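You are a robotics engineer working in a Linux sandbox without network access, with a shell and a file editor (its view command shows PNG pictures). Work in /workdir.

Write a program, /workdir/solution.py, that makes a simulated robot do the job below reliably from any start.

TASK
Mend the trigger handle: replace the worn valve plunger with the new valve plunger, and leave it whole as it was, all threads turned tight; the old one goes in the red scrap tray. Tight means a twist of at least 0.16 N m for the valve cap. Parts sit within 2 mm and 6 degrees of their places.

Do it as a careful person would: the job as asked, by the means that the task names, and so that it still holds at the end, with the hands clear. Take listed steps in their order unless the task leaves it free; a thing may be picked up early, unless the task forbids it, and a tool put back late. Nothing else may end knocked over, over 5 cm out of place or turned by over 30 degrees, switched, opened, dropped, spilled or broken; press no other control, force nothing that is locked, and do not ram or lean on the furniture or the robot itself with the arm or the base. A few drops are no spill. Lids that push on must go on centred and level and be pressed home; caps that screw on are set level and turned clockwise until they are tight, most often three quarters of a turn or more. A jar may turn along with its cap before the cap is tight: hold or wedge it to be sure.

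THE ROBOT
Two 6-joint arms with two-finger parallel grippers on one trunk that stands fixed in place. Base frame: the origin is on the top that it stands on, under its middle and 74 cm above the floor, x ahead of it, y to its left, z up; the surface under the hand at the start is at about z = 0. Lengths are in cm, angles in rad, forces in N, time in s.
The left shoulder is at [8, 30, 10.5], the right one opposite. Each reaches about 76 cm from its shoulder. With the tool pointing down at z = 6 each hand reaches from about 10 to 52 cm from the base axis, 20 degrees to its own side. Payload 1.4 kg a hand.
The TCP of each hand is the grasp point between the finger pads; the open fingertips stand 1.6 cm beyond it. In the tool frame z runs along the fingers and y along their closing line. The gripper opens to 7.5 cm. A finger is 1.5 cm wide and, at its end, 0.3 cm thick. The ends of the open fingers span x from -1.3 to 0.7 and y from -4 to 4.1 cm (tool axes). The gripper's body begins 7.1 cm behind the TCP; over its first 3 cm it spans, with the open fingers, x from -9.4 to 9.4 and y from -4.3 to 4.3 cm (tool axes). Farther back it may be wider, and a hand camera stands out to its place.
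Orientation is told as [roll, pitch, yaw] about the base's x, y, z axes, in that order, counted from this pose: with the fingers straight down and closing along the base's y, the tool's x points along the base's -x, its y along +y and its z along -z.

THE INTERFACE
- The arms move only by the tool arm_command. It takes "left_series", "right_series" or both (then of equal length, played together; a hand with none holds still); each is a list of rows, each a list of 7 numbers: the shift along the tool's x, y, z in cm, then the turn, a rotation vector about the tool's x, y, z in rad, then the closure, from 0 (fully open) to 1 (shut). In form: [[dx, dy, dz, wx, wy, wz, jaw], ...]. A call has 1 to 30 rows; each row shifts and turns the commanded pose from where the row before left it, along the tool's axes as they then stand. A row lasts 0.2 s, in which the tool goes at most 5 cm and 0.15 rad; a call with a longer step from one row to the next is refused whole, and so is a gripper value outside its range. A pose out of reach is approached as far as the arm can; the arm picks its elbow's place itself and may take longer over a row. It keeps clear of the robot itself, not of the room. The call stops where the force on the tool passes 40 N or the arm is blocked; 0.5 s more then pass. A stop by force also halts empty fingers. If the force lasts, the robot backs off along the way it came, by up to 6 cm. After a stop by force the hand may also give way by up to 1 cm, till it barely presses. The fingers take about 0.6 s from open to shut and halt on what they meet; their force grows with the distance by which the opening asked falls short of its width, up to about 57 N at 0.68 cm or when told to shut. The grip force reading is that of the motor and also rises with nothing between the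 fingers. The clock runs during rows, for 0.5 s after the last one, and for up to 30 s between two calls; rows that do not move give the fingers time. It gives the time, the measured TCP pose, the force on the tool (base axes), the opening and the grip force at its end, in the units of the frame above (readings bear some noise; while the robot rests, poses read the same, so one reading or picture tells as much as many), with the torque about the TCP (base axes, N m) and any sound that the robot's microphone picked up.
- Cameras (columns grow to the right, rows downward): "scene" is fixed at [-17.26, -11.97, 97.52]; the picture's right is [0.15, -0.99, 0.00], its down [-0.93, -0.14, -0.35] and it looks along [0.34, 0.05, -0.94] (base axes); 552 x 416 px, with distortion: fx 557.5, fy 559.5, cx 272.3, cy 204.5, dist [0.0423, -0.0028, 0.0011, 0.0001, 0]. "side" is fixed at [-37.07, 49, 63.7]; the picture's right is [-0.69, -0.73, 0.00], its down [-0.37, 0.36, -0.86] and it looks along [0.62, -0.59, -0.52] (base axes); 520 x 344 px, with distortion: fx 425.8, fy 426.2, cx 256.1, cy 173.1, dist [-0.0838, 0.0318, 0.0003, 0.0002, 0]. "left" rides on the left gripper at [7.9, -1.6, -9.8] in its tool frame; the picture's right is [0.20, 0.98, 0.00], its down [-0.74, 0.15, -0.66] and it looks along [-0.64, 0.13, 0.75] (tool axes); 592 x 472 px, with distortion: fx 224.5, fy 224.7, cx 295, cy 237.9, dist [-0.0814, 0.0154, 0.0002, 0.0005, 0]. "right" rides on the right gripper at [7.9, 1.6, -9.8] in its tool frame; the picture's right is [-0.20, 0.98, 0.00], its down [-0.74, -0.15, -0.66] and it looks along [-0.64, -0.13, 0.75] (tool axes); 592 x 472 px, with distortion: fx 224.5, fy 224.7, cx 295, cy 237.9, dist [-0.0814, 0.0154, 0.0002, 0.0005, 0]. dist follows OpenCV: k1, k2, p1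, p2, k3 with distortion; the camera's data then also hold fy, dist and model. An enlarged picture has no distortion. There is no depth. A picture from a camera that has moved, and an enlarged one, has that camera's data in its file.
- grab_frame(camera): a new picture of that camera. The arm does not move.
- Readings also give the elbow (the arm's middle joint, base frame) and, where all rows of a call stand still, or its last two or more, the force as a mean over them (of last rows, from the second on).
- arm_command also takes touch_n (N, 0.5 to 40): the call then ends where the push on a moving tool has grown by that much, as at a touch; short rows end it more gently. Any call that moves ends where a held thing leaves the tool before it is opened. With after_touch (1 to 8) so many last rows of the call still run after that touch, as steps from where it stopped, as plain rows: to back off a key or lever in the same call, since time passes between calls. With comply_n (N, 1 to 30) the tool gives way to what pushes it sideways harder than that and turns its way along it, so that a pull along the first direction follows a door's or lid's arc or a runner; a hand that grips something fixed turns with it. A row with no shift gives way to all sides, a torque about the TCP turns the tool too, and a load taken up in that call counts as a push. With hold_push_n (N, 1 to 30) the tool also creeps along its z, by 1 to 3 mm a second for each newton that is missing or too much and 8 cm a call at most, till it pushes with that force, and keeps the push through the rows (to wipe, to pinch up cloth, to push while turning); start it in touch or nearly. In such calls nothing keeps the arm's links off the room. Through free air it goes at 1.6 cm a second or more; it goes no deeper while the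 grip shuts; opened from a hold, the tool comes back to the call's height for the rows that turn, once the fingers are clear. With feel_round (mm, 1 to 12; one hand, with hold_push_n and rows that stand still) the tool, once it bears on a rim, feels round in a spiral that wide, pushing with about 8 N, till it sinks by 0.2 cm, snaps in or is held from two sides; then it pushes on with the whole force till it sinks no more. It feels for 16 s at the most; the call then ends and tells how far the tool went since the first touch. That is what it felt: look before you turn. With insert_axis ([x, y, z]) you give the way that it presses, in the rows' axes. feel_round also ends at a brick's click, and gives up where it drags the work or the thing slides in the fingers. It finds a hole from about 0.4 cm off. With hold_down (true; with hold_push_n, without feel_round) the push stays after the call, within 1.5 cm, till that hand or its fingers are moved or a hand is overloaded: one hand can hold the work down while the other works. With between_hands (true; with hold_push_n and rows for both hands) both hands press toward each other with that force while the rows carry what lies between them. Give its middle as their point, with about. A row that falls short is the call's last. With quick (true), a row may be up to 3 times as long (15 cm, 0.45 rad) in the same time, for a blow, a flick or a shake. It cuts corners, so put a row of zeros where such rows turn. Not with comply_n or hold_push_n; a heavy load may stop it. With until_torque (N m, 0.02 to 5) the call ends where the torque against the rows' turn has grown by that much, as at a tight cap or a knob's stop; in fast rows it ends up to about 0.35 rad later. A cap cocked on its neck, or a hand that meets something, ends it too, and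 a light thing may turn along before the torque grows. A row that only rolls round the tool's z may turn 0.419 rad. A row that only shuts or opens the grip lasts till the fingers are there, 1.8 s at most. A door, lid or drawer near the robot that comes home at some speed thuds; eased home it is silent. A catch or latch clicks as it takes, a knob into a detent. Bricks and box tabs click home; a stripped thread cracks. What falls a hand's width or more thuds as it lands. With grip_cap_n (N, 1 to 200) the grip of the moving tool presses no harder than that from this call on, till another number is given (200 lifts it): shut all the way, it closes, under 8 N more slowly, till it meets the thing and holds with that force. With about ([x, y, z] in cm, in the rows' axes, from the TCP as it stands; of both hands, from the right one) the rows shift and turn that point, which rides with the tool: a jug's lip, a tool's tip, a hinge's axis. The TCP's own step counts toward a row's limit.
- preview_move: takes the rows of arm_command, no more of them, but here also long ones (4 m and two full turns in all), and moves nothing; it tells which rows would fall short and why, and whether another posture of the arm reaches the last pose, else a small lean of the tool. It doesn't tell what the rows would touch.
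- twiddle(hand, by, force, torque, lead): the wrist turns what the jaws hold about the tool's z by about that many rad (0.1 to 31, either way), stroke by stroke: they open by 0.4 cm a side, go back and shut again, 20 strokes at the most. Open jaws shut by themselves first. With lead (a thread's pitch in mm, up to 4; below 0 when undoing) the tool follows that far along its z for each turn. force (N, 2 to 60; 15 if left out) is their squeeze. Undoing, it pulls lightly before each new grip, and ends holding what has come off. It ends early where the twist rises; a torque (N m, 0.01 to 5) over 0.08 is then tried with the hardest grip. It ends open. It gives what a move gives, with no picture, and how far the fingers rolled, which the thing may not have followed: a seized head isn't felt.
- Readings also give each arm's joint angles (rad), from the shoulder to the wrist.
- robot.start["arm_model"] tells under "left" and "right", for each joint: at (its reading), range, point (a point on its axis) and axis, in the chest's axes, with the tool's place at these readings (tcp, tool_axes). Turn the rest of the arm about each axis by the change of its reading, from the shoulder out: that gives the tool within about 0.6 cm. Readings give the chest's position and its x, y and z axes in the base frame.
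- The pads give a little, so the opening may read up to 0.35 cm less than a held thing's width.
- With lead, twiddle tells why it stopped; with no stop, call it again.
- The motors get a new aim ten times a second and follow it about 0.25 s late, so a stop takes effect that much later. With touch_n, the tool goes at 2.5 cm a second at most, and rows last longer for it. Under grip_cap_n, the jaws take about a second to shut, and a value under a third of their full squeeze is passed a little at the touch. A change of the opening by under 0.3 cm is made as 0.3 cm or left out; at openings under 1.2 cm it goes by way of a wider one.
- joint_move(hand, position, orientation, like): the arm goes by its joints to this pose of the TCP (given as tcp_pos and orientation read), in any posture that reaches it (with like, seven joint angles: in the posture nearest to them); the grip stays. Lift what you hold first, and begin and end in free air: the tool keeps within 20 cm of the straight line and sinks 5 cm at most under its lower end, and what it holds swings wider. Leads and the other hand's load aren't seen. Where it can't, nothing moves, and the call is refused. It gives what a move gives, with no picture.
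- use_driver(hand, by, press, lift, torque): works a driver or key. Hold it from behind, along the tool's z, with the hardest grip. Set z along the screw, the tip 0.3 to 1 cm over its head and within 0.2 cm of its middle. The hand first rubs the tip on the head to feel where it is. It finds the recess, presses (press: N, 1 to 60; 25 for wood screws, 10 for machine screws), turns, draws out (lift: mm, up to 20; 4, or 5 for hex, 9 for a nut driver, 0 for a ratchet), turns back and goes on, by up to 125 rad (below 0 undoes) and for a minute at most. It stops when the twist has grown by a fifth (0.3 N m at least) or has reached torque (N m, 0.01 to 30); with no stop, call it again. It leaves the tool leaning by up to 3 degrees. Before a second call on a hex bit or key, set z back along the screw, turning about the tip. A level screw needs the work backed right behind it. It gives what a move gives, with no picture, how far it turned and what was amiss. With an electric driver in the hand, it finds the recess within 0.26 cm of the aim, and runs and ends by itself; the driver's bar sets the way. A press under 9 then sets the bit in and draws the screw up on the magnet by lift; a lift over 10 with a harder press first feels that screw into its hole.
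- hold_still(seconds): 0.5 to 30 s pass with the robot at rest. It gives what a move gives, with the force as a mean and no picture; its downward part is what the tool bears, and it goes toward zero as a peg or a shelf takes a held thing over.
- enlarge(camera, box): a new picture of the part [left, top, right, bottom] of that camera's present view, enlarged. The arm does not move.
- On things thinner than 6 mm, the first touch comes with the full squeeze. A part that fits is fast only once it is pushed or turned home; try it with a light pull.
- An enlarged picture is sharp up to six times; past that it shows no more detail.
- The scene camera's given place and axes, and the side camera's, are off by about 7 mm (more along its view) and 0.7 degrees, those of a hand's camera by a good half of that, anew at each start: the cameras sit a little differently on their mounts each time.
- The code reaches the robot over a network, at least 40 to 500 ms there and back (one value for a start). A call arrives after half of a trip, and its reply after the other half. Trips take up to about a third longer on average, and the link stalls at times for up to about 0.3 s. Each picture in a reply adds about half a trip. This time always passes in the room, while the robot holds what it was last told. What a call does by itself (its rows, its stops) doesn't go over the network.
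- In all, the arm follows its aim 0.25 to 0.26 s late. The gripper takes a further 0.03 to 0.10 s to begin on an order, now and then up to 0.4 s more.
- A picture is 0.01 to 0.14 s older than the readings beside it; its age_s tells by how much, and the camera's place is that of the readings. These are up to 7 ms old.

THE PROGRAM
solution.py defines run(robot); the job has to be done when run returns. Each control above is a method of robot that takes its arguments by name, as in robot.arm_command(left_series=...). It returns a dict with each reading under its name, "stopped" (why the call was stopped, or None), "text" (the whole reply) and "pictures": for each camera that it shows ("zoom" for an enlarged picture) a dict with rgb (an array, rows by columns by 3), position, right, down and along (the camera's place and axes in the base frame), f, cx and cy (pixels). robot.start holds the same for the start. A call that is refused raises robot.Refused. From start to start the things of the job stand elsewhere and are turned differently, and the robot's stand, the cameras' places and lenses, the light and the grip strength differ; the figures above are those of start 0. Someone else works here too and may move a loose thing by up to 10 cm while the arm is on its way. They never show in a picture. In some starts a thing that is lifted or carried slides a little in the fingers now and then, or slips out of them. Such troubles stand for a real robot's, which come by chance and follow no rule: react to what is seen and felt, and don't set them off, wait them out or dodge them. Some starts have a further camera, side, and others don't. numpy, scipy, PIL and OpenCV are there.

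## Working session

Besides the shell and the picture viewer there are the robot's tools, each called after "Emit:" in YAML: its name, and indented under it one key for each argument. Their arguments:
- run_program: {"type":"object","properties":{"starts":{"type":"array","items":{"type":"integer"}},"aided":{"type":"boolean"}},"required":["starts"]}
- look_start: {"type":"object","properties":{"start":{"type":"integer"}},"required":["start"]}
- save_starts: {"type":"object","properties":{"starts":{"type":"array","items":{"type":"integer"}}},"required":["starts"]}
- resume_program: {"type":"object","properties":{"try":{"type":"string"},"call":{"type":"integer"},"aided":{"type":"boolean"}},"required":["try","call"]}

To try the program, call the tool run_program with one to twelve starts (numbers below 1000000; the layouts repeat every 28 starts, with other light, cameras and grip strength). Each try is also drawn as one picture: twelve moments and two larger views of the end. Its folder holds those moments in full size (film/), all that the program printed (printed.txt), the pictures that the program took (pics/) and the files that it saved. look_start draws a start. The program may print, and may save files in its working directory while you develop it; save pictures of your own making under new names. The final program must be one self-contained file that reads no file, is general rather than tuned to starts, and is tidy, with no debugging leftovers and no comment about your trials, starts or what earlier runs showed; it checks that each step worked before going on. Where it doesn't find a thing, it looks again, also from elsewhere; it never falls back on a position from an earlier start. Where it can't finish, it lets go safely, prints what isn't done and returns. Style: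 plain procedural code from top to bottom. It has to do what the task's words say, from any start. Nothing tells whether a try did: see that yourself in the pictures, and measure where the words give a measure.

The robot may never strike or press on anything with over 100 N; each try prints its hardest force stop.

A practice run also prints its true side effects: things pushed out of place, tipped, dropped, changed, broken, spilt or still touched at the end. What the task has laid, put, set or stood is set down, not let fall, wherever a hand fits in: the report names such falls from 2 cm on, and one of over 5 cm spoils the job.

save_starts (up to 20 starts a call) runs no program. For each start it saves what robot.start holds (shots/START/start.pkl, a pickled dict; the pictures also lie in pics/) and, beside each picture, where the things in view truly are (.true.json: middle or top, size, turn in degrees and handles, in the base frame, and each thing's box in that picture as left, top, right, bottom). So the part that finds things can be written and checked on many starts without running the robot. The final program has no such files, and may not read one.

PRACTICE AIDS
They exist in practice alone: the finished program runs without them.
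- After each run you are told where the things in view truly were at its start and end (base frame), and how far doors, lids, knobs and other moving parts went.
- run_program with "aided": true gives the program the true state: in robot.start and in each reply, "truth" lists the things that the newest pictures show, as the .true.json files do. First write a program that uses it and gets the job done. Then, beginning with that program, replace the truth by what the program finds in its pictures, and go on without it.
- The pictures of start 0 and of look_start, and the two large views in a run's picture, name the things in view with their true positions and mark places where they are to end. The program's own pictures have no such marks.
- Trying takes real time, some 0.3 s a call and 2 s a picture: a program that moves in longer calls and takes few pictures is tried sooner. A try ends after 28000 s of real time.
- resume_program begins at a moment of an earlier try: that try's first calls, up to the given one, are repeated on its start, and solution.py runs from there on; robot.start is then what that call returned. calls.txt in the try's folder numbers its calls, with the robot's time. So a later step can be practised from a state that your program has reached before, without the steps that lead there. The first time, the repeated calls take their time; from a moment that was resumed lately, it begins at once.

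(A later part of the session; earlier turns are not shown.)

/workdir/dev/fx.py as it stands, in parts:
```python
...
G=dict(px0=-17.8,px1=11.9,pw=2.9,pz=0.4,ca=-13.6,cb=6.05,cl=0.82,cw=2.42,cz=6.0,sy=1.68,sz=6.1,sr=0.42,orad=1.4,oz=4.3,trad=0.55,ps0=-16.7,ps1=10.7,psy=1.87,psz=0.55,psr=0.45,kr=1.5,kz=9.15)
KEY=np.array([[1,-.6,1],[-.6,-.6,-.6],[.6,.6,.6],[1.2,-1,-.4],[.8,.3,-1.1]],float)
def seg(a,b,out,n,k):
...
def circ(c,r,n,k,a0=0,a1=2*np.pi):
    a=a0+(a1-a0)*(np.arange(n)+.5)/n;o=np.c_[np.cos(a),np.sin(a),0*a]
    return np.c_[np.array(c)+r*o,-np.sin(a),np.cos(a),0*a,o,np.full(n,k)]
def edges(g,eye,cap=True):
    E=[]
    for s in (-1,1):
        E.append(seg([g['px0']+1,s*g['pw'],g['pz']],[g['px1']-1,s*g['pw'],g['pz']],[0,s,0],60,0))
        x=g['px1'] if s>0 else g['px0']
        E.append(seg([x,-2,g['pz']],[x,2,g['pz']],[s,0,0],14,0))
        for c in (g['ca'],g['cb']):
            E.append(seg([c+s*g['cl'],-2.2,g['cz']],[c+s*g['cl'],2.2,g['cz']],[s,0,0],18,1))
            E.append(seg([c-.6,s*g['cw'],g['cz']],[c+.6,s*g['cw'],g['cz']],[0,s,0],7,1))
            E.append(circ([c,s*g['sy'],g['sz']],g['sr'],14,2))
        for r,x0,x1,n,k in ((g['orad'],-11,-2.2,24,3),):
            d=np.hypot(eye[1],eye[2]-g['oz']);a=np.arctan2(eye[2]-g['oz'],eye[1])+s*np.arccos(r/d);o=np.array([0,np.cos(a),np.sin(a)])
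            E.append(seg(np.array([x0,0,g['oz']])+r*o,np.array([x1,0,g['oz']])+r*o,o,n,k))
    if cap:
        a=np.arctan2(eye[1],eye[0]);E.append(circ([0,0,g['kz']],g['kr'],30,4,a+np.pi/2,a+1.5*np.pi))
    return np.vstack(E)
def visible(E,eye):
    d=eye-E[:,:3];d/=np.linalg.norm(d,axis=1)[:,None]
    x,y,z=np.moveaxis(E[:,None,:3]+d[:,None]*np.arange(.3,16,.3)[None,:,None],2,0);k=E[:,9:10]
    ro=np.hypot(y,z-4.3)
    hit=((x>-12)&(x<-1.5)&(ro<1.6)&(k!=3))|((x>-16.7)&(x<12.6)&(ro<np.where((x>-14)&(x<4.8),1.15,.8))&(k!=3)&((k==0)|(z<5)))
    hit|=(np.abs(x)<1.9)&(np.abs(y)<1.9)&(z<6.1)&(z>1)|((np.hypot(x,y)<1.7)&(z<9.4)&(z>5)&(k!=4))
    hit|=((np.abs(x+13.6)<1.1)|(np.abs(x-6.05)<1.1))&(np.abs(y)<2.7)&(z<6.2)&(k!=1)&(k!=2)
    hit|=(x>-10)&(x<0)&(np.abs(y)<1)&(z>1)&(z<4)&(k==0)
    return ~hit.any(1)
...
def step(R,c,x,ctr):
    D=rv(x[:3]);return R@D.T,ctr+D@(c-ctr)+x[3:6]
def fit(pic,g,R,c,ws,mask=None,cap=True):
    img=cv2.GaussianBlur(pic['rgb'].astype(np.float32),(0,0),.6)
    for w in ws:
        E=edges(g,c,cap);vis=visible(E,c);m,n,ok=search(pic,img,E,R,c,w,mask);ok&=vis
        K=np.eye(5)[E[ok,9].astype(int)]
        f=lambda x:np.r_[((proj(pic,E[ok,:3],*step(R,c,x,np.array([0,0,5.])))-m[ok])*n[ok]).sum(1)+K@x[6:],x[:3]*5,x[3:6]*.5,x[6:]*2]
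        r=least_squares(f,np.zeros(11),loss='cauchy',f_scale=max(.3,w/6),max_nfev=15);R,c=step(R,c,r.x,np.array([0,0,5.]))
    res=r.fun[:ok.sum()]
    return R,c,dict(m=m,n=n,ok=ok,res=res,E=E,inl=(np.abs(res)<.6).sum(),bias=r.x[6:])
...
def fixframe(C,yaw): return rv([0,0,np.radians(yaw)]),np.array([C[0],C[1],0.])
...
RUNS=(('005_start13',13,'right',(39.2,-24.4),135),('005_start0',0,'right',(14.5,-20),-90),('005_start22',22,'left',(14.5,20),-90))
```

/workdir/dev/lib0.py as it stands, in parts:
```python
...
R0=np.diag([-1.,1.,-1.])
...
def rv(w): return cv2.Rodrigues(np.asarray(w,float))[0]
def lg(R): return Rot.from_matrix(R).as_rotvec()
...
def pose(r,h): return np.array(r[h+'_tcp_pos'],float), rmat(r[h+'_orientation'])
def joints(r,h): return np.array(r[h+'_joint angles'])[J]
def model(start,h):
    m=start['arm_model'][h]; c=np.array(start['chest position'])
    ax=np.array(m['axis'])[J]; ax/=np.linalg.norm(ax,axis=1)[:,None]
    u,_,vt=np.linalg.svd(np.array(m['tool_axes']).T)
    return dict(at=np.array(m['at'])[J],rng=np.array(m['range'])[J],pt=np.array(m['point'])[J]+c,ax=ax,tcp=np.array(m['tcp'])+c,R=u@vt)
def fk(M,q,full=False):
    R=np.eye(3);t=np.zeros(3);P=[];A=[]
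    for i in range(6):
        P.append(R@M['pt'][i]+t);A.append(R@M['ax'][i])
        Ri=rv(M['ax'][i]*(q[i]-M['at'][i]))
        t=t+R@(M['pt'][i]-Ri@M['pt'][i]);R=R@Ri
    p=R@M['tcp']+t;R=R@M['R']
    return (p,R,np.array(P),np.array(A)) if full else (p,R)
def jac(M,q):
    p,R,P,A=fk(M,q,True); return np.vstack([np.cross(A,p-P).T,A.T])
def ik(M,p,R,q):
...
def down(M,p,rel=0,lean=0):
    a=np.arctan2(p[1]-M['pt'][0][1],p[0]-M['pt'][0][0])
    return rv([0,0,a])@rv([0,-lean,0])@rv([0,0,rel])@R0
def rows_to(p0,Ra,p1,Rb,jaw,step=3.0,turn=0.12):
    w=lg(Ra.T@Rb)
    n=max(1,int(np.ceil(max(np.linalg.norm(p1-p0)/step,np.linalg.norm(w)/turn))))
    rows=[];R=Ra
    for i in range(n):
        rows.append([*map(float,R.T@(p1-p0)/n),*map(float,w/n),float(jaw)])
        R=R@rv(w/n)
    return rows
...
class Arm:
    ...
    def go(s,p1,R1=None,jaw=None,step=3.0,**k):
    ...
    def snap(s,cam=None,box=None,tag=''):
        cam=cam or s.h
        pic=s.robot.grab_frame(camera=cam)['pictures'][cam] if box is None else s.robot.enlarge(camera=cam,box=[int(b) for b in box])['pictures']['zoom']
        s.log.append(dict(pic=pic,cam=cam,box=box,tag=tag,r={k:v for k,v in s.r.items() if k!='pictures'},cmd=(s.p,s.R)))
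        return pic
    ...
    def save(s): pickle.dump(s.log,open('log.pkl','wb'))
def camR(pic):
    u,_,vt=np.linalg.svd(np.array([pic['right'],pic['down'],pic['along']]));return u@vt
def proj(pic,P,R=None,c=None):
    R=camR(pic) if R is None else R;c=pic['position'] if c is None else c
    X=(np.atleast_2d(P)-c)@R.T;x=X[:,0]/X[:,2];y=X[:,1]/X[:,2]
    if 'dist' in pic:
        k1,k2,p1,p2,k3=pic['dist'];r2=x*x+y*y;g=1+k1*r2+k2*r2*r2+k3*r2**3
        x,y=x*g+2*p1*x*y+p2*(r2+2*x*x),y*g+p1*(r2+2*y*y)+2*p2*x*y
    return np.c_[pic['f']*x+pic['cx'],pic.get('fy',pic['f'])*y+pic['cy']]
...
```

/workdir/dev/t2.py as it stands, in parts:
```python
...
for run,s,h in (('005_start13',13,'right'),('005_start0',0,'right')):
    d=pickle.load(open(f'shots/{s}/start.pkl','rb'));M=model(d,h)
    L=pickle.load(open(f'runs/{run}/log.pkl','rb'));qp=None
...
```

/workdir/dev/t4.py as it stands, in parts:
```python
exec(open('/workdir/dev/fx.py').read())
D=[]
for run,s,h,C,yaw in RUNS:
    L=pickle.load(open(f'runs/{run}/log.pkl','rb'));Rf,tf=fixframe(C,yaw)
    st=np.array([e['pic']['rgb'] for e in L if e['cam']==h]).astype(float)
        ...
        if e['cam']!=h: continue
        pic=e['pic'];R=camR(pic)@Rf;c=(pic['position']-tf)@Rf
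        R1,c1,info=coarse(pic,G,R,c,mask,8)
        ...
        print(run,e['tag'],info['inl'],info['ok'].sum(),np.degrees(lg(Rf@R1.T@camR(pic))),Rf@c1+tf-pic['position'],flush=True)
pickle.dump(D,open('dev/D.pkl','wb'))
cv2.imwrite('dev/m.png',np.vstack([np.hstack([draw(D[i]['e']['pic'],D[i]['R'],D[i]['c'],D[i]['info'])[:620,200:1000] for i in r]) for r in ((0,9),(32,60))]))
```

View /workdir/dev/m.png

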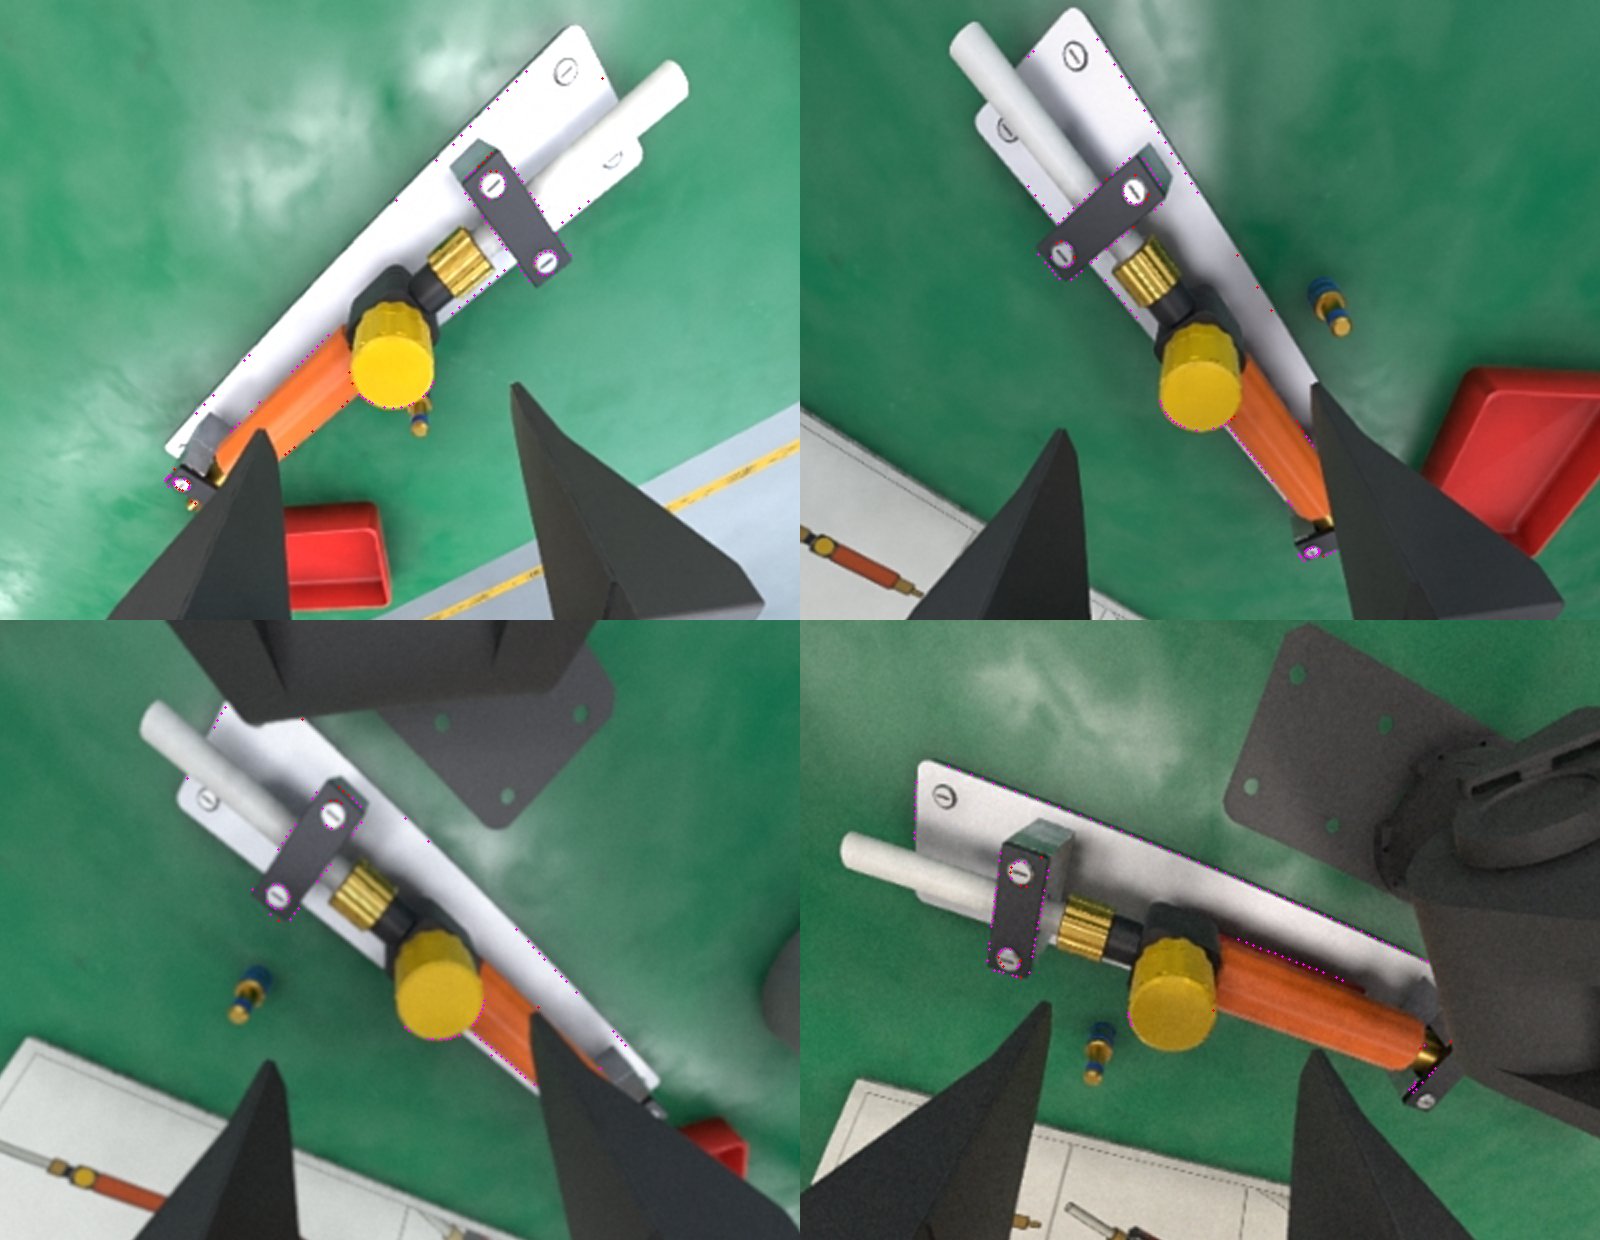

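```bash
cd /workdir; python3 - <<'E'
s=open('dev/fx.py').read()
s=s.replace("""            E.append(circ([c,s*g['sy'],g['sz']],g['sr'],14,2))
""","""            E.append(circ([c,s*g['sy'],g['sz']],g['sr'],14,2))
        for c in (g['ps0'],g['ps1']): E.append(circ([c,s*g['psy'],g['psz']],g['psr'],14,5))
""")
s=s.replace("[.8,.3,-1.1]],float)","[.8,.3,-1.1],[-.6,-.6,-.6],[1,-.6,1]],float)")
s=s.replace("((g['orad'],-11,-2.2,24,3),)","((g['orad'],-11,-2.2,24,3),(g['trad'],8,12,14,6))")
s=s.replace("np.eye(5)","np.eye(7)").replace("np.zeros(11)","np.zeros(13)")
s=s.replace("&(k!=3)&((k==0)|(z<5)))","&((k==0)|(k==5)))").replace("(np.abs(y)<2.7)&(z<6.2)&(k!=1)&(k!=2)","(np.abs(y)<2.55)&(z<6.1)&(k!=1)&(k!=2)").replace("np.abs(x+13.6)<1.1","np.abs(x+13.6)<.95").replace("np.abs(x-6.05)<1.1","np.abs(x-6.05)<.95")
open('dev/fx.py','w').write(s)
E
cat > dev/ba.py <<'E'
exec(open('/workdir/dev/fx.py').read())
D=pickle.load(open('dev/D.pkl','rb'))
for run,s,h,C,yaw in RUNS:
    Rf,tf=fixframe(C,yaw)
    for e in pickle.load(open(f'runs/{run}/log.pkl','rb')):
        if e['cam']=='scene' and not any(d['e']['cam']=='scene' and d['run']==run and d['e']['box']==e['box'] for d in D): pass
keys=[k for k in G if k not in('kz','kr')];g=dict(G)
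for it in range(7):
    Hs=np.eye(len(keys))*1.;bs=np.zeros(len(keys));tot=0;inl=0
    for d in D:
        pic=d['e']['pic'];d['R'],d['c'],I=fit(pic,g,d['R'],d['c'],(3,2) if it<2 else (1.5,1.5),d['mask']);d['info']=I;ok=I['ok']
        def res(g,R,c): return ((proj(pic,edges(g,d['c'])[ok,:3],R,c)-I['m'][ok])*I['n'][ok]).sum(1)
        r0=res(g,d['R'],d['c'])
        Jg=np.array([(res({**g,k:g[k]+.01},d['R'],d['c'])-r0)/.01 for k in keys]).T
        Jp=np.array([(res(g,*step(d['R'],d['c'],np.eye(6)[i]*1e-4,np.array([0,0,5.])))-r0)/1e-4 for i in range(6)]).T
        w=1/np.sqrt(1+(r0/.4)**2);Jg*=w[:,None];Jp*=w[:,None];r=r0*w
        Q=np.eye(len(r))-Jp@np.linalg.pinv(Jp);Hs+=Jg.T@Q@Jg;bs-=Jg.T@Q@r;tot+=ok.sum();inl+=(np.abs(r0)<.5).sum()
    for k,v,wt in (('ps1',10.7,1e5),('ps0',-16.7,1e5)): i=keys.index(k);Hs[i,i]+=wt*(k=='ps0');bs[i]+=wt*(k=='ps0')*(v-g[k])
    dx=np.linalg.solve(Hs,bs)
    for k,v in zip(keys,dx): g[k]+=v
    print(it,inl,tot,flush=True)
print({k:round(float(v),3) for k,v in g.items()});print(np.mean([d['info']['bias'] for d in D],0))
pickle.dump((D,g),open('dev/D2.pkl','wb'))
for d in D:
    pic=d['e']['pic'];I=d['info'];Rt=d['Rf']@d['R'].T@camR(pic);p,R=pose(d['e']['r'],d['h'])
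    tcp=d['Rf']@d['c']+d['tf']+Rt@(p-pic['position'])
    print(d['run'][4:],str(d['e']['tag']).ljust(24),I['inl'],I['ok'].sum(),np.round(np.degrees(lg(Rt)),1),np.round(np.degrees(R.T@lg(Rt)),1),np.round(tcp-p,2))
E
time python3 dev/ba.py | head -66
```

```text
0 5466 10746
1 8654 12929
2 9418 11565
3 9867 12008
4 10267 12413
5 10449 12498
6 10629 12646
{'px0': -18.076, 'px1': 12.528, 'pw': 3.099, 'pz': 0.282, 'ca': -13.924, 'cb': 6.351, 'cl': 0.846, 'cw': 2.517, 'cz': 5.611, 'sy': 1.74, 'sz': 5.943, 'sr': 0.396, 'orad': 1.426, 'oz': 4.298, 'trad': 0.551, 'ps0': -16.7, 'ps1': 11.266, 'psy': 1.978, 'psz': 0.512, 'psr': 0.512, 'kr': 1.5, 'kz': 9.15}
[ 0.053  0.132  0.069 -0.003  0.013  0.062 -0.014]
start13 (0, 0, 13.5, 0, 0)       221 226 [-0.8  0.9  5.2] [ 0.6  1.1 -5.2] [ 0.44 -0.08  0.35]
start13 (0, 0, 13.5, 0.5, 0)     194 219 [-0.7  1.3  5.3] [-0.3  1.5 -5.3] [0.54 0.06 0.39]
start13 (0, 0, 13.5, 1, 0)       167 185 [-0.8  1.1  5.2] [-0.6  1.3 -5.2] [0.48 0.28 0.35]
start13 (0, 0, 13.5, 1.5, 0)     132 144 [-1.   0.9  5.1] [-1.   1.1 -5.1] [0.33 0.5  0.43]
start13 (0, 0, 13.5, 1, 0)       152 180 [-1.   1.1  5.7] [-0.7  1.3 -5.7] [0.48 0.53 0.42]
start13 (0, 0, 13.5, 0.5, 0)     198 220 [-0.9  1.3  5.7] [-0.2  1.6 -5.7] [0.51 0.31 0.43]
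start13 (0, 0, 13.5, 0, 0)       192 203 [-1.   0.9  5.7] [ 0.8  1.1 -5.7] [0.36 0.17 0.47]
start13 (0, 0, 13.5, -0.5, 0)    192 196 [-0.9  0.3  5.6] [ 0.9  0.1 -5.6] [0.07 0.02 0.54]
start13 (0, 0, 13.5, -1, 0)      221 234 [-0.3  0.1  5.6] [ 0.4 -0.2 -5.6] [-0.18 -0.03  0.46]
start13 (0, 0, 13.5, -1.5, 0)    203 214 [ 0.5 -0.1  5.3] [-0.2  0.3 -5.4] [-0.34 -0.07  0.33]
start13 (0, 0, 13.5, -0.7, 0)    215 223 [-0.6  0.   5.1] [ 0.5 -0.2 -5.1] [ 0.01 -0.27  0.51]
start13 (0, 0, 13.5, 0, 0)       203 209 [-0.9  1.1  5.2] [ 0.6  1.3 -5.2] [ 0.44 -0.08  0.36]
start13 (2, 0, 13.5, 0, 0)       180 185 [-1.   0.4  5.2] [ 0.9  0.6 -5.2] [ 0.34 -0.01  0.46]
start13 (0, 0, 13.5, 0, 0)       198 202 [-0.8  1.2  5.3] [ 0.7  1.3 -5.2] [ 0.36 -0.02  0.28]
start13 (0, 2, 13.5, 0, 0)       164 172 [-0.6  1.1  5.3] [ 0.5  1.3 -5.3] [ 0.39 -0.01  0.29]
start13 (0, 0, 13.5, 0, 0)       203 211 [-0.8  1.2  5.5] [ 0.7  1.3 -5.5] [0.35 0.13 0.27]
start13 (0, -2, 13.5, 0, 0)      187 189 [-1.2  1.1  5.5] [ 1.2  1.2 -5.5] [0.31 0.08 0.41]
start13 (0, 0, 13.5, 0, 0)       179 185 [-1.1  1.   5.3] [ 1.   1.1 -5.2] [ 0.32 -0.07  0.41]
start13 (0, 0, 12.5, 0, 0)       157 168 [-0.9  1.1  5.3] [ 0.9  1.3 -5.2] [ 0.36 -0.05  0.31]
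start13 (0, 0, 13.5, 0, 0.2)     167 179 [-2.2  1.   4.9] [ 1.1  1.4 -5.2] [ 0.22 -0.08  0.54]
start13 (0, 0, 17, 0, 0.2)       214 219 [-1.8  1.4  5. ] [ 0.6  1.7 -5.2] [ 0.41 -0.11  0.47]
start13 (0, 0, 13.5, 0, 0.4)     175 187 [-2.8  1.7  4.7] [ 0.6  2.2 -5.3] [ 0.26 -0.08  0.48]
start13 (2, 0, 20, 0, 0.4)       141 152 [-2.8  0.6  4.3] [ 0.8  1.1 -5. ] [ 0.25 -0.08  0.59]
start13 (0, 0, 13.5, 0, 0)       211 218 [-0.9  1.1  5.4] [ 0.7  1.2 -5.4] [0.43 0.01 0.36]
start13 (-5, 0, 14, 0, 0)        167 178 [-0.9  1.7  5.6] [ 0.7  1.9 -5.6] [ 0.36 -0.08  0.64]
start13 (-10, 0, 14, 0, 0)       114 118 [-1.   3.1  6.2] [ 0.6  3.2 -6.2] [ 0.56 -0.2   1.01]
start13 (-15, 0, 14, 0, 0)       80 84 [-1.7  0.6  5.2] [ 1.5  0.9 -5.2] [ 0.16 -0.04  0.78]
start13 (-10, 10, 14, -0.7, 0)   97 104 [1.9 2.7 6. ] [-1.5  2.9 -6. ] [ 0.15 -0.37  1.7 ]
start13 (0, 10, 13.5, -1.2, 0)   162 181 [0.7 0.2 5.3] [-0.4  0.7 -5.3] [-0.1   0.35  1.25]
start13 (8, 8, 15, -1.2, 0.3)    129 132 [ 0.2 -0.5  4.4] [-1.   0.9 -4.3] [-0.1  -0.33  0.75]
start13 (6, 0, 14, 0, 0.2)       111 117 [-1.3  0.7  5. ] [ 0.1  1.  -5.1] [0.29 0.1  0.3 ]
start13 (0, 0, 13.5, 0, 0)       188 198 [-0.7  0.7  5.6] [ 0.6  0.9 -5.5] [0.35 0.17 0.24]
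start0 (0, 0, 13.5, 0, 0)       186 190 [-3.7  3.5  2.7] [-0.3  5.1 -2.7] [ 1.18 -1.41 -0.36]
start0 (0, 0, 13.5, 0.5, 0)     206 215 [-4.3  2.8  2.7] [-1.8  4.8 -2.7] [ 1.31 -1.3  -0.28]
start0 (0, 0, 13.5, 1, 0)       188 194 [-4.9  1.9  2.8] [-3.2  4.1 -2.8] [ 1.31 -1.13 -0.31]
start0 (0, 0, 13.5, 1.5, 0)     159 161 [-5.4  0.8  2.9] [-4.4  3.2 -2.9] [ 1.06 -0.99 -0.55]
start0 (0, 0, 13.5, 1, 0)       132 147 [-2.6  2.3  3. ] [-3.   1.9 -3. ] [ 1.19 -1.46  0.07]
start0 (0, 0, 13.5, 0.5, 0)     212 225 [-4.3  2.9  3.2] [-2.   4.9 -3.2] [ 1.06 -1.29 -0.09]
start0 (0, 0, 13.5, 0, 0)       169 171 [-3.5  3.9  3. ] [-0.7  5.3 -3. ] [ 0.96 -1.42 -0.19]
start0 (0, 0, 13.5, -0.5, 0)    178 191 [-2.9  4.4  3.1] [ 1.1  5.1 -3.1] [ 0.76 -1.49 -0.28]
start0 (0, 0, 13.5, -1, 0)      131 142 [1.3 3.2 3.8] [-1.   3.4 -3.8] [ 0.22 -1.89  0.28]
start0 (0, 0, 13.5, -1.5, 0)    83 92 [-1.   1.3  3.4] [ 1.5  0.5 -3.4] [-0.54 -0.99  0.5 ]
start0 (0, 0, 13.5, -0.7, 0)    110 118 [-1.2  2.7  2.9] [ 0.9  2.8 -2.9] [ 0.01 -1.53  0.71]
start0 (0, 0, 13.5, 0, 0)       167 171 [-3.5  4.   2.6] [-0.6  5.3 -2.6] [ 1.01 -1.49 -0.25]
start0 (2, 0, 13.5, 0, 0)       201 204 [-3.4  3.6  2.6] [-0.4  4.9 -2.6] [ 0.99 -1.51 -0.22]
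start0 (0, 0, 13.5, 0, 0)       189 191 [-3.4  3.4  2.7] [-0.4  4.9 -2.6] [ 1.12 -1.47 -0.3 ]
start0 (0, 2, 13.5, 0, 0)       167 177 [-4.2  3.1  2.6] [-0.4  5.2 -2.6] [ 1.32 -1.51 -0.34]
start0 (0, 0, 13.5, 0, 0)       179 187 [-3.6  3.5  3. ] [-0.4  5.1 -3. ] [ 1.12 -1.36 -0.33]
start0 (0, -2, 13.5, 0, 0)      167 176 [-3.1  3.8  3.1] [-0.3  4.9 -3.1] [ 0.87 -1.25 -0.26]
start0 (0, 0, 13.5, 0, 0)       163 168 [-3.6  3.6  2.6] [-0.4  5.  -2.6] [ 1.15 -1.46 -0.28]
start0 (0, 0, 12.5, 0, 0)       181 191 [-3.6  3.9  2.7] [-0.6  5.2 -2.7] [ 1.03 -1.53 -0.25]
start0 (0, 0, 13.5, 0, 0.2)     137 147 [-4.7  3.8  3.1] [-0.4  6.  -3.2] [ 1.04 -1.42 -0.65]
start0 (0, 0, 17, 0, 0.2)       155 161 [-5.   3.8  2.9] [-0.2  6.2 -3. ] [ 1.13 -1.29 -0.62]
start0 (0, 0, 13.5, 0, 0.4)     103 105 [-3.9  3.5  3.4] [-1.4  5.2 -3.2] [ 1.07 -1.54 -0.93]
start0 (2, 0, 20, 0, 0.4)       105 108 [-1.3  2.5  3.8] [-2.5  2.6 -3.1] [ 0.95 -2.05 -0.49]
start0 (0, 0, 13.5, 0, 0)       166 172 [-3.7  3.5  2.7] [-0.4  5.2 -2.7] [ 1.14 -1.39 -0.35]
start22 (0, 0, 13.5, 0, 0)       109 121 [ 0.4 -0.3  1. ] [-0.5  0.1 -1. ] [ 0.4  -0.56 -0.21]
real	0m31.380s
user	0m32.311s
sys	0m0.250s
```

```bash
cd /workdir; cat > dev/ba2.py <<'E'
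exec(open('/workdir/dev/fx.py').read())
D,g=pickle.load(open('dev/D2.pkl','rb'))
def Tcam(M,h,q,mount,e):
    p,R=fk(M,q);p0,R0_=pose(e['r'],h);pic=e['pic']
    cl=R0_.T@(pic['position']-p0);Rl=camR(pic)@R0_
    return Rl@rv(mount[:3]).T@R.T,p+R@(cl+mount[3:])
Ms={};X={}
for run,s,h,C,yaw in RUNS: Ms[run]=model(pickle.load(open(f'shots/{s}/start.pkl','rb')),h)
for d in D:
    M=Ms[d['run']];e=d['e'];d['q'],_=ik(M,*pose(e['r'],d['h']),joints(e['r'],d['h']));d['dq']=ik(M,*e['cmd'],d['q'])[0]-d['q']
    _,_,P,A=fk(M,d['q'],True);com=[(P[1]+P[2])/2,(P[2]+P[3])/2,P[4],P[5]*.6+.4*fk(M,d['q'])[0]];ms=[1.5,1.,.6,.9];first=[1,2,3,5]
    d['tau']=np.array([sum(m*np.cross(c-P[j],[0,0,-.0981])@A[j] for c,m,f in zip(com,ms,first) if j<=f) for j in range(6)])
NP=12
def pred(d,x):
    i=[r[0] for r in RUNS].index(d['run']);xr=x[NP*i:NP*i+NP];xs=x[NP*len(RUNS):]
    q=d['q']+xr[:6]+xs[:6]*d['dq']+xs[6:12]*d['tau']
    R,c=Tcam(Ms[d['run']],d['h'],q,xr[6:12],d['e']);return R@d['Rf'],(c-d['tf'])@d['Rf']
def kin(x):
    o=[]
    for d in D:
        R,c=pred(d,x);o.append(np.r_[lg(d['R'].T@R)*57.3/.3,((d['R'].T@R@(np.array([0,0,6])-c)+d['c']-[0,0,6]))/.08])
    return np.array(o)
def prior(x): return x/np.r_[np.tile([.1]*6+[.01]*3+[.3]*3,len(RUNS)),[1]*6,[.01]*6]
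x=np.zeros(NP*len(RUNS)+12);keys=[k for k in G if k not in('kz','kr')]
for it in range(9):
    x=least_squares(lambda x:np.r_[kin(x).ravel(),prior(x)],x,loss='soft_l1',max_nfev=6,x_scale='jac').x
    Hs=np.eye(len(keys))*1.;bs=np.zeros(len(keys));tot=0;inl=0
    for d in D:
        pic=d['e']['pic'];o=fit(pic,g,d['R'],d['c'],(1.5,1.5),d['mask'])
        if it<6:
            o2=fit(pic,g,*pred(d,x),(4,2,1.5,1.5),d['mask'])
            if o2[2]['inl']>o[2]['inl']: o=o2
        d['R'],d['c'],I=o;d['info']=I;ok=I['ok']
        def res(g,R,c): return ((proj(pic,edges(g,d['c'])[ok,:3],R,c)-I['m'][ok])*I['n'][ok]).sum(1)
        r0=res(g,d['R'],d['c'])
        Jg=np.array([(res({**g,k:g[k]+.01},d['R'],d['c'])-r0)/.01 for k in keys]).T
        Jp=np.array([(res(g,*step(d['R'],d['c'],np.eye(6)[i]*1e-4,np.array([0,0,5.])))-r0)/1e-4 for i in range(6)]).T
        w=1/np.sqrt(1+(r0/.4)**2);Jg*=w[:,None];Jp*=w[:,None];r=r0*w
        Q=np.eye(len(r))-Jp@np.linalg.pinv(Jp);Hs+=Jg.T@Q@Jg;bs-=Jg.T@Q@r;tot+=ok.sum();inl+=(np.abs(r0)<.5).sum()
    dx=np.linalg.solve(Hs,bs)
    for k,v in zip(keys,dx): g[k]+=1.5*v
    sc=19.65/(g['cb']-g['ca'])
    for k in keys: g[k]=9.15+(g[k]-9.15)*sc if k in('pz','cz','sz','oz','psz') else g[k]*sc
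    for d in D: d['c']=(d['c']-[0,0,9.15])*sc+[0,0,9.15]
    print(it,inl,tot,round(sc,4),np.median(np.abs(kin(x)),0)*[.3,.3,.3,.08,.08,.08],flush=True)
print({k:round(float(v),3) for k,v in g.items()})
print(np.degrees(x[:-12].reshape(-1,NP)[:,:9]),x[:-12].reshape(-1,NP)[:,9:],x[-12:-6],x[-6:]*1000,sep='\n')
pickle.dump((D,g,x),open('dev/D3.pkl','wb'))
for d,r in list(zip(D,kin(x)))[::3]: print(d['run'][4:],str(d['e']['tag']).ljust(24),d['info']['inl'],np.round(r[:3]*.3,1),np.round(r[3:]*.08,2))
E
time python3 dev/ba2.py
```

```text
0 11421 13425 0.9646 [1.33  0.318 0.617 0.225 0.292 0.451]
1 11088 13352 0.9785 [1.027 0.215 0.147 0.15  0.185 0.258]
2 11309 13404 0.9703 [0.637 0.246 0.098 0.111 0.12  0.332]
3 11077 13294 0.971 [0.244 0.224 0.095 0.079 0.057 0.101]
4 11268 13459 0.976 [0.19  0.162 0.086 0.055 0.04  0.094]
5 11638 13811 0.9695 [0.176 0.132 0.09  0.062 0.057 0.102]
6 9173 10790 0.9688 [0.243 0.204 0.103 0.072 0.065 0.139]
7 7853 9372 0.9657 [0.323 0.225 0.104 0.151 0.08  0.186]
8 6787 8018 0.9808 [0.366 0.341 0.132 0.136 0.104 0.198]
{'px0': -17.312, 'px1': 12.16, 'pw': 2.928, 'pz': 0.684, 'ca': -13.507, 'cb': 6.143, 'cl': 0.875, 'cw': 2.417, 'cz': 5.638, 'sy': 1.655, 'sz': 6.029, 'sr': 0.378, 'orad': 1.346, 'oz': 4.581, 'trad': 0.604, 'ps0': -16.161, 'ps1': 10.932, 'psy': 1.889, 'psz': 0.846, 'psr': 0.49, 'kr': 1.5, 'kz': 9.15}
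[[ 0.788  0.195 -7.083  1.463  1.149 -4.641 -0.581 -0.016  0.015]
 [-3.22   3.239 -3.866 -0.499  0.603 -6.23  -0.94   0.189  0.106]
 [ 0.576 -1.97  -1.435 -4.163 -0.246  0.588 -0.057  1.16  -0.123]]
[[-1.064 -0.127  1.002]
 [-0.627 -0.442  0.091]
 [-1.594  0.305  0.164]]
[-0.236 -0.217 -0.176 -0.023  0.301 -0.15 ]
[ 0.     0.677 19.61   3.55   4.72   0.499]
start13 (0, 0, 13.5, 0, 0)       144 [-0. -0.  0.] [-0.06  0.06  0.  ]
start13 (0, 0, 13.5, 1.5, 0)     97 [ 0.3 -0.2  0.2] [ 0.02 -0.18 -0.08]
start13 (0, 0, 13.5, 0, 0)       79 [ 0.  -0.1  0.1] [0.08 0.05 0.07]
start13 (0, 0, 13.5, -1.5, 0)    49 [-2.5 -0.7 -0.1] [ 0.07 -0.03 -0.33]
start13 (2, 0, 13.5, 0, 0)       112 [-0.1  0.1  0.1] [-0.11  0.12  0.03]
start13 (0, 0, 13.5, 0, 0)       35 [ 0.  -0.5  0.5] [-0.12 -0.06 -0.38]
start13 (0, 0, 12.5, 0, 0)       97 [ 0.3  0.1 -0.1] [0.15 0.23 0.2 ]
start13 (0, 0, 13.5, 0, 0.4)     91 [ 0.7  0.5 -0.2] [-0.07  0.06  0.24]
start13 (-5, 0, 14, 0, 0)        79 [1.2 0.3 0. ] [-0.17 -0.13 -0.14]
start13 (-10, 10, 14, -0.7, 0)   66 [ 1.  -1.2  0.1] [-1.06 -0.33 -0.23]
start13 (6, 0, 14, 0, 0.2)       149 [-0.8  0.3 -0. ] [0.34 0.3  0.13]
start0 (0, 0, 13.5, 0.5, 0)     102 [0.2 0.9 0.1] [-0.09  0.05 -0.22]
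start0 (0, 0, 13.5, 1, 0)       80 [0.1 0.5 0.2] [-0.06 -0.01 -0.25]
start0 (0, 0, 13.5, -0.5, 0)    42 [-0.9  0.1  0.2] [0.03 0.08 0.05]
start0 (0, 0, 13.5, -0.7, 0)    117 [-0.3 -1.1 -0.2] [-0.07 -0.02  0.29]
start0 (0, 0, 13.5, 0, 0)       91 [-0.6 -0.  -0.1] [0.04 0.06 0.03]
start0 (0, -2, 13.5, 0, 0)      26 [0.1 0.2 0.1] [-0.4   0.04 -0.21]
start0 (0, 0, 13.5, 0, 0.2)     55 [-1.8 -1.   0.2] [-0.28  0.23 -0.47]
start0 (2, 0, 20, 0, 0.4)       66 [-0.1  1.9  0.6] [ 0.14 -0.42 -0.42]
start22 (0, 0, 13.5, 0.5, 0)     109 [-0.1  0.2 -0.1] [-0.04 -0.22  0.07]
start22 (0, 0, 13.5, 1, 0)       125 [-0.1 -0.1 -0.2] [-0.04 -0.31  0.41]
start22 (0, 0, 13.5, -0.5, 0)    161 [1.  0.4 0.2] [-0.18 -0.09  0.43]
start22 (0, 0, 13.5, -0.7, 0)    180 [0.7 0.1 0.1] [-0.13 -0.01  0.46]
start22 (0, 0, 13.5, 0, 0)       98 [-0.2 -0.1  0.1] [ 0.04 -0.08 -0.02]
start22 (0, -2, 13.5, 0, 0)      117 [-0.6 -0.9 -0.5] [ 0.26  0.3  -0.63]
start22 (0, 0, 13.5, 0, 0.2)     80 [-0.6 -0.5 -0.7] [ 0.51  0.21 -0.53]
start22 (2, 0, 20, 0, 0.4)       113 [ 1.1 -0.3 -0.1] [-0.28 -0.19  0.24]
real	1m53.838s
user	1m59.388s
sys	0m2.234s
```

```bash
cd /workdir; sed -i "s/not in('kz','kr')/not in('kz',)/; s/g\[k\]+=1.5\*v/g[k]+=v/; s/    dx=np.linalg.solve(Hs,bs)/    a=np.array([(k=='cb')-(k=='ca') for k in keys],float);Hs+=1e6*np.outer(a,a);bs+=1e6*a*0;dx=np.linalg.solve(Hs,bs)/; s/max_nfev=6/max_nfev=10/; s/if it<6:/if 1:/" dev/ba2.py; time python3 dev/ba2.py
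```

```text
0 11325 13293 0.9691 [1.077 0.224 0.118 0.182 0.219 0.414]
1 11868 13854 1.0 [0.195 0.257 0.104 0.058 0.053 0.082]
2 12190 14194 1.0 [0.173 0.154 0.111 0.038 0.036 0.058]
3 12419 14379 1.0 [0.151 0.17  0.097 0.038 0.031 0.047]
4 12647 14563 1.0 [0.166 0.119 0.107 0.039 0.037 0.05 ]
5 12935 14701 1.0 [0.152 0.177 0.093 0.041 0.039 0.046]
6 12910 14787 1.0 [0.152 0.16  0.1   0.038 0.039 0.056]
7 13059 14953 1.0 [0.151 0.149 0.089 0.038 0.042 0.061]
8 13052 14933 1.0 [0.133 0.132 0.093 0.041 0.042 0.051]
{'px0': -17.573, 'px1': 11.986, 'pw': 2.966, 'pz': 0.774, 'ca': -13.525, 'cb': 6.125, 'cl': 0.819, 'cw': 2.437, 'cz': 5.661, 'sy': 1.679, 'sz': 6.08, 'sr': 0.374, 'orad': 1.357, 'oz': 4.652, 'trad': 0.596, 'ps0': -16.352, 'ps1': 10.8, 'psy': 1.898, 'psz': 0.949, 'psr': 0.49, 'kr': 1.431, 'kz': 9.15}
[[ 0.787  0.225 -1.056  0.536  0.662 -4.61  -0.118  0.005 -0.046]
 [-3.858  3.306 -0.819  1.596  0.986 -6.815 -1.079  0.133  0.053]
 [ 1.177 -1.794  1.768 -2.05   0.042  1.225 -0.312  0.699 -0.124]]
[[-0.475 -0.021 -0.033]
 [-0.21  -0.173  0.383]
 [-1.075  0.245  0.262]]
[-0.342 -0.078 -0.053 -0.095  0.391 -0.115]
[-0.     0.827  1.338  5.1   -5.589  0.027]
start13 (0, 0, 13.5, 0, 0)       234 [-0.2  0.  -0.1] [-0.08  0.   -0.02]
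start13 (0, 0, 13.5, 1.5, 0)     173 [ 0.1  0.1 -0.1] [ 0.07 -0.05 -0.01]
start13 (0, 0, 13.5, 0, 0)       229 [ 0.1 -0.  -0. ] [ 0.01 -0.02 -0.04]
start13 (0, 0, 13.5, -1.5, 0)    201 [-0.7  0.  -0.3] [ 0.02 -0.02 -0.  ]
start13 (2, 0, 13.5, 0, 0)       240 [-0.2  0.2 -0.1] [-0.02  0.02 -0.03]
start13 (0, 0, 13.5, 0, 0)       236 [0.  0.1 0.2] [ 0.08 -0.02 -0.02]
start13 (0, 0, 12.5, 0, 0)       229 [0.  0.1 0. ] [ 0.02  0.01 -0.01]
start13 (0, 0, 13.5, 0, 0.4)     174 [ 0.2  0.4 -0.4] [-0.04  0.03  0.02]
start13 (-5, 0, 14, 0, 0)        158 [ 0.4 -0.2  0.2] [-0.02 -0.01  0.  ]
start13 (-10, 10, 14, -0.7, 0)   116 [-0.5 -1.7  0.7] [-0.14 -0.12  0.09]
start13 (6, 0, 14, 0, 0.2)       134 [-0.4  0.5 -0.2] [ 0.1   0.04 -0.09]
start0 (0, 0, 13.5, 0.5, 0)     242 [ 0.2  0.  -0.1] [0.04 0.05 0.  ]
start0 (0, 0, 13.5, 1, 0)       190 [-0.4  0.2  0.1] [ 0.11 -0.   -0.04]
start0 (0, 0, 13.5, -0.5, 0)    201 [-0.  -0.2  0. ] [-0.04  0.05  0.01]
start0 (0, 0, 13.5, -0.7, 0)    181 [-0.  -0.2  0. ] [-0.    0.04 -0.04]
start0 (0, 0, 13.5, 0, 0)       183 [ 0.1  0.  -0.1] [0.   0.06 0.02]
start0 (0, -2, 13.5, 0, 0)      197 [ 0.3 -0.1  0. ] [-0.32  0.05  0.04]
start0 (0, 0, 13.5, 0, 0.2)     159 [-0.3  0.2  0.3] [ 0.03  0.04 -0.2 ]
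start0 (2, 0, 20, 0, 0.4)       165 [-0.9  1.   0.5] [-0.16 -0.44 -0.27]
start22 (0, 0, 13.5, 0.5, 0)     160 [ 0.  -0.1 -0.1] [-0.01 -0.   -0.11]
start22 (0, 0, 13.5, 1, 0)       180 [ 0.1  0.  -0.1] [-0.02 -0.05  0.01]
start22 (0, 0, 13.5, -0.5, 0)    164 [0.6 0.1 0.1] [-0.15 -0.07  0.29]
start22 (0, 0, 13.5, -0.7, 0)    134 [ 0.3  0.1 -0. ] [-0.1  -0.02  0.24]
start22 (0, 0, 13.5, 0, 0)       143 [ 0.  -0.4  0. ] [ 0.07  0.01 -0.14]
start22 (0, -2, 13.5, 0, 0)      156 [-0.5  0.   0.2] [ 0.05  0.07 -0.17]
start22 (0, 0, 13.5, 0, 0.2)     108 [ 0.1  0.  -0.2] [-0.01 -0.1   0.09]
start22 (2, 0, 20, 0, 0.4)       135 [ 0.8  0.5 -0. ] [-0.04  0.02  0.04]
real	2m9.320s
user	2m26.722s
sys	0m2.552s
```

```bash
cd /workdir
cat > dev/t5.py <<'E'
exec(open('/workdir/dev/fx.py').read())
D,g,x=pickle.load(open('dev/D3.pkl','rb'))
for run,s,h,C,yaw in RUNS:
    M=model(pickle.load(open(f'shots/{s}/start.pkl','rb')),h);T=[];Q=[]
    for d in D:
        if d['run']!=run: continue
        r=d['e']['r'];Jm=jac(M,d['q']);T.append(Jm[:3].T@np.array(r[h+'_mean force'])/100+Jm[3:].T@np.array(r[h+'_torque']));Q.append(d['dq'])
    T=np.array(T);Q=np.array(Q)
    for j in range(6):
        k,b=np.polyfit(Q[:,j],T[:,j],1);print(run,j,'kp %.1f b %.3f res %.3f  maxtau %.2f'%(k,b,np.std(T[:,j]-k*Q[:,j]-b),np.abs(T[:,j]).max()))
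print({k:v for k,v in D[0]['e']['r'].items() if k.startswith('right')})
E
python3 dev/t5.py
```

```text
005_start13 0 kp -29.7 b 0.040 res 0.168  maxtau 0.70
005_start13 1 kp 38.7 b 0.296 res 0.364  maxtau 1.56
005_start13 2 kp -127.9 b -0.017 res 0.702  maxtau 3.48
005_start13 3 kp 93.7 b 0.140 res 1.225  maxtau 2.62
005_start13 4 kp -2.0 b -0.012 res 0.164  maxtau 0.35
005_start13 5 kp 0.2 b -0.008 res 0.170  maxtau 0.48
005_start0 0 kp -30.2 b -0.021 res 0.097  maxtau 0.40
005_start0 1 kp 28.0 b -0.014 res 0.216  maxtau 0.43
005_start0 2 kp -79.7 b -0.256 res 0.191  maxtau 1.52
005_start0 3 kp -24.0 b -0.003 res 0.457  maxtau 0.86
005_start0 4 kp 13.2 b -0.056 res 0.338  maxtau 0.56
005_start0 5 kp 1.9 b -0.002 res 0.095  maxtau 0.18
005_start22 0 kp -22.1 b 0.015 res 0.129  maxtau 0.29
005_start22 1 kp 28.4 b -0.018 res 0.220  maxtau 0.43
005_start22 2 kp -83.4 b -0.055 res 0.273  maxtau 1.67
005_start22 3 kp -35.1 b -0.001 res 0.438  maxtau 0.80
005_start22 4 kp 23.0 b -0.106 res 0.240  maxtau 0.44
005_start22 5 kp -0.5 b -0.034 res 0.087  maxtau 0.25
{'right_tcp_pos': [39.07, -24.37, 13.51], 'right_orientation': [0.007, -0.007, 0.15], 'right_wrist_force': [-7.9, -1.0, -4.3], 'right_mean force': [-8.8, -1.79, -4.61], 'right_torque': [0.06, -0.09, -0.06], 'right_finger_gap': 7.5, 'right_gripper_force': 0.1, 'right_joint angles': [0.164, 0.419, 0.0, 1.274, 1.442, 1.564, 0.012], 'right_elbow': [18.59, -27.89, 34.59]}
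```

```bash
cd /workdir; cat > dev/t5.py <<'E'
exec(open('/workdir/dev/fx.py').read())
D,g,x=pickle.load(open('dev/D3.pkl','rb'))
Ms={run:model(pickle.load(open(f'shots/{s}/start.pkl','rb')),h) for run,s,h,C,yaw in RUNS}
for name in ('pinvF','first3','full','damp.05','damp.1','damp.2','damp.3'):
    A=[];b=[];At=[];bt=[]
    for d in D:
        h=d['h'];r=d['e']['r'];Jm=jac(Ms[d['run']],d['q']);Jm[:3]/=100
        if name=='pinvF': P=np.vstack([np.linalg.pinv(Jm[:3].T),np.linalg.pinv(Jm[3:].T)])
        elif name=='first3': P=np.zeros((6,6));P[:3,:3]=np.linalg.inv(Jm[:3,:3].T);P[3:,3:]=np.linalg.inv(Jm[3:,3:].T)
        elif name=='full': P=np.linalg.inv(Jm.T)
        else: l=float(name[4:]);P=np.linalg.solve(Jm@Jm.T+l*l*np.eye(6),Jm)
        A.append(P[:3]*d['dq']);b+=list(r[h+'_mean force']);At.append(P[3:]*d['dq']);bt+=list(r[h+'_torque'])
    for A,b in((A,b),(At,bt)):
        A=np.vstack(A);b=np.array(b);k=np.linalg.lstsq(A,b,rcond=None)[0];print(name,k,np.std(A@k-b).round(3),np.std(b).round(3))
E
python3 dev/t5.py
```

```text
pinvF [ -42.481  -25.1   -124.965   -1.271   25.674   84.004] 1.972 3.578
pinvF [ -1.755  -0.786  -0.944 -17.525  -7.284 -10.172] 0.028 0.067
first3 [-20.665  16.851 -88.663   0.      0.      0.   ] 1.871 3.578
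first3 [ 0.    -0.     0.    -5.882 -7.32  -5.553] 0.028 0.067
full [-30.02  -38.665 -41.713   0.82  -54.174   1.337] 0.992 3.578
full [-3.232  0.646  0.411 -6.37  -5.712 -3.511] 0.041 0.067
damp.05 [-35.741 -44.998 -49.741  -2.319 -70.866   0.905] 0.954 3.578
damp.05 [-3.902  0.766  0.473 -7.187 -6.125 -4.163] 0.039 0.067
damp.1 [-51.62  -58.17  -72.785 -10.396 -99.164  -1.035] 1.011 3.578
damp.1 [-4.663  1.049  0.593 -9.014 -6.751 -5.322] 0.036 0.067
damp.2 [-105.726  -85.955 -157.12   -30.422  -93.828  -11.105] 1.332 3.578
damp.2 [ -3.039   1.83  -10.459 -12.178  -7.665  -7.222] 0.032 0.067
damp.3 [-178.781 -118.236 -288.026  -51.196   18.12   -25.742] 1.52 3.578
damp.3 [ -2.163  -0.221  -4.613 -15.101  -8.196  -8.745] 0.03 0.067
```

```bash
cd /workdir; cat >> dev/lib0.py <<'E'
DB=np.array([8,14,17,14,7,12])*1e-3
def qm(A): return ik(A.M,*pose(A.r,A.h),joints(A.r,A.h))[0]
def qcmd(A): return ik(A.M,A.p,A.R,joints(A.r,A.h))[0]
def send(A,qs,jaw=None,**k):
    if jaw is not None: A.jaw=jaw
    rows=[]
    for q in qs:
        p,R=fk(A.M,q);rows+=rows_to(A.p,A.R,p,R,A.jaw);A.p,A.R=p,R
    for i in range(0,len(rows),30): A.r=A.robot.arm_command(**{A.h+'_series':rows[i:i+30]},**k)
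    if A.r['stopped']: A.p,A.R=pose(A.r,A.h);print('STOP',A.r['stopped'])
def settle(A,p,R,off,n=5,tol=1.5e-3,verbose=True,**k):
    qt,ok=ik(A.M,np.array(p,float),R,qm(A)+off);qt-=off
    if not ok: print('UNREACH',qt)
    for i in range(n):
        q=qm(A);qc=qcmd(A);e=qt-q;s=qc-q
        if np.abs(e).max()<tol*1.5: break
        push=np.where(np.abs(e)>tol,np.sign(e)*np.maximum(np.sign(e)*s,.7*DB),s*.5)
        send(A,[qt+push],**k)
        if verbose:
            q=qm(A);p1,R1=fk(A.M,q+off);print('  settle',i,'e',np.round((qt-q)*1e3).astype(int),'slack',np.round((qcmd(A)-q)*1e3).astype(int),'dp',np.round(p1-p,2),'dR',np.round(np.degrees(lg(R1@R.T)),1))
        if A.r['stopped']: break
def true_pose(A,off): return fk(A.M,qm(A)+off)
def say(A,r,off):
    A.r=r;p,R=true_pose(A,off)
    print('>>',[l for l in r['text'].split('\n') if not l.startswith(('left_','right_','chest'))],'true',p,np.degrees(Rot.from_matrix(R@R0).as_euler('xyz')),'F',r[A.h+'_wrist_force'],'T',r[A.h+'_torque'],'gap',r[A.h+'_finger_gap'],r[A.h+'_gripper_force'])
E
cat dev/lib0.py > solution.py; cat >> solution.py <<'E'
def run(robot):
    off=np.radians([0.787,0.225,-1.056,0.536,0.662,-4.61])
    A=Arm(robot,'right');M=A.M;C=np.array([39.2,-24.4,0])
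    p=C+[0,0,12.5];R=down(M,p,-0.3)
    A.go(A.p+[0,0,1]);settle(A,p,R,off,7)
    A.snap();A.snap(box=[220,130,380,260])
    settle(A,C+[0,0,8.4],R,off,7)
    A.snap();A.snap(box=[220,150,380,280])
    for i in range(3):
        say(A,robot.twiddle(hand='right',by=-6.3,lead=-1.5,force=30),off)
        A.snap(box=[220,150,380,280])
        if A.r['right_finger_gap']<3.1: break
    A.p,A.R=pose(A.r,A.h);A.jaw=1
    A.save()
E
```

```text
(no output)
```

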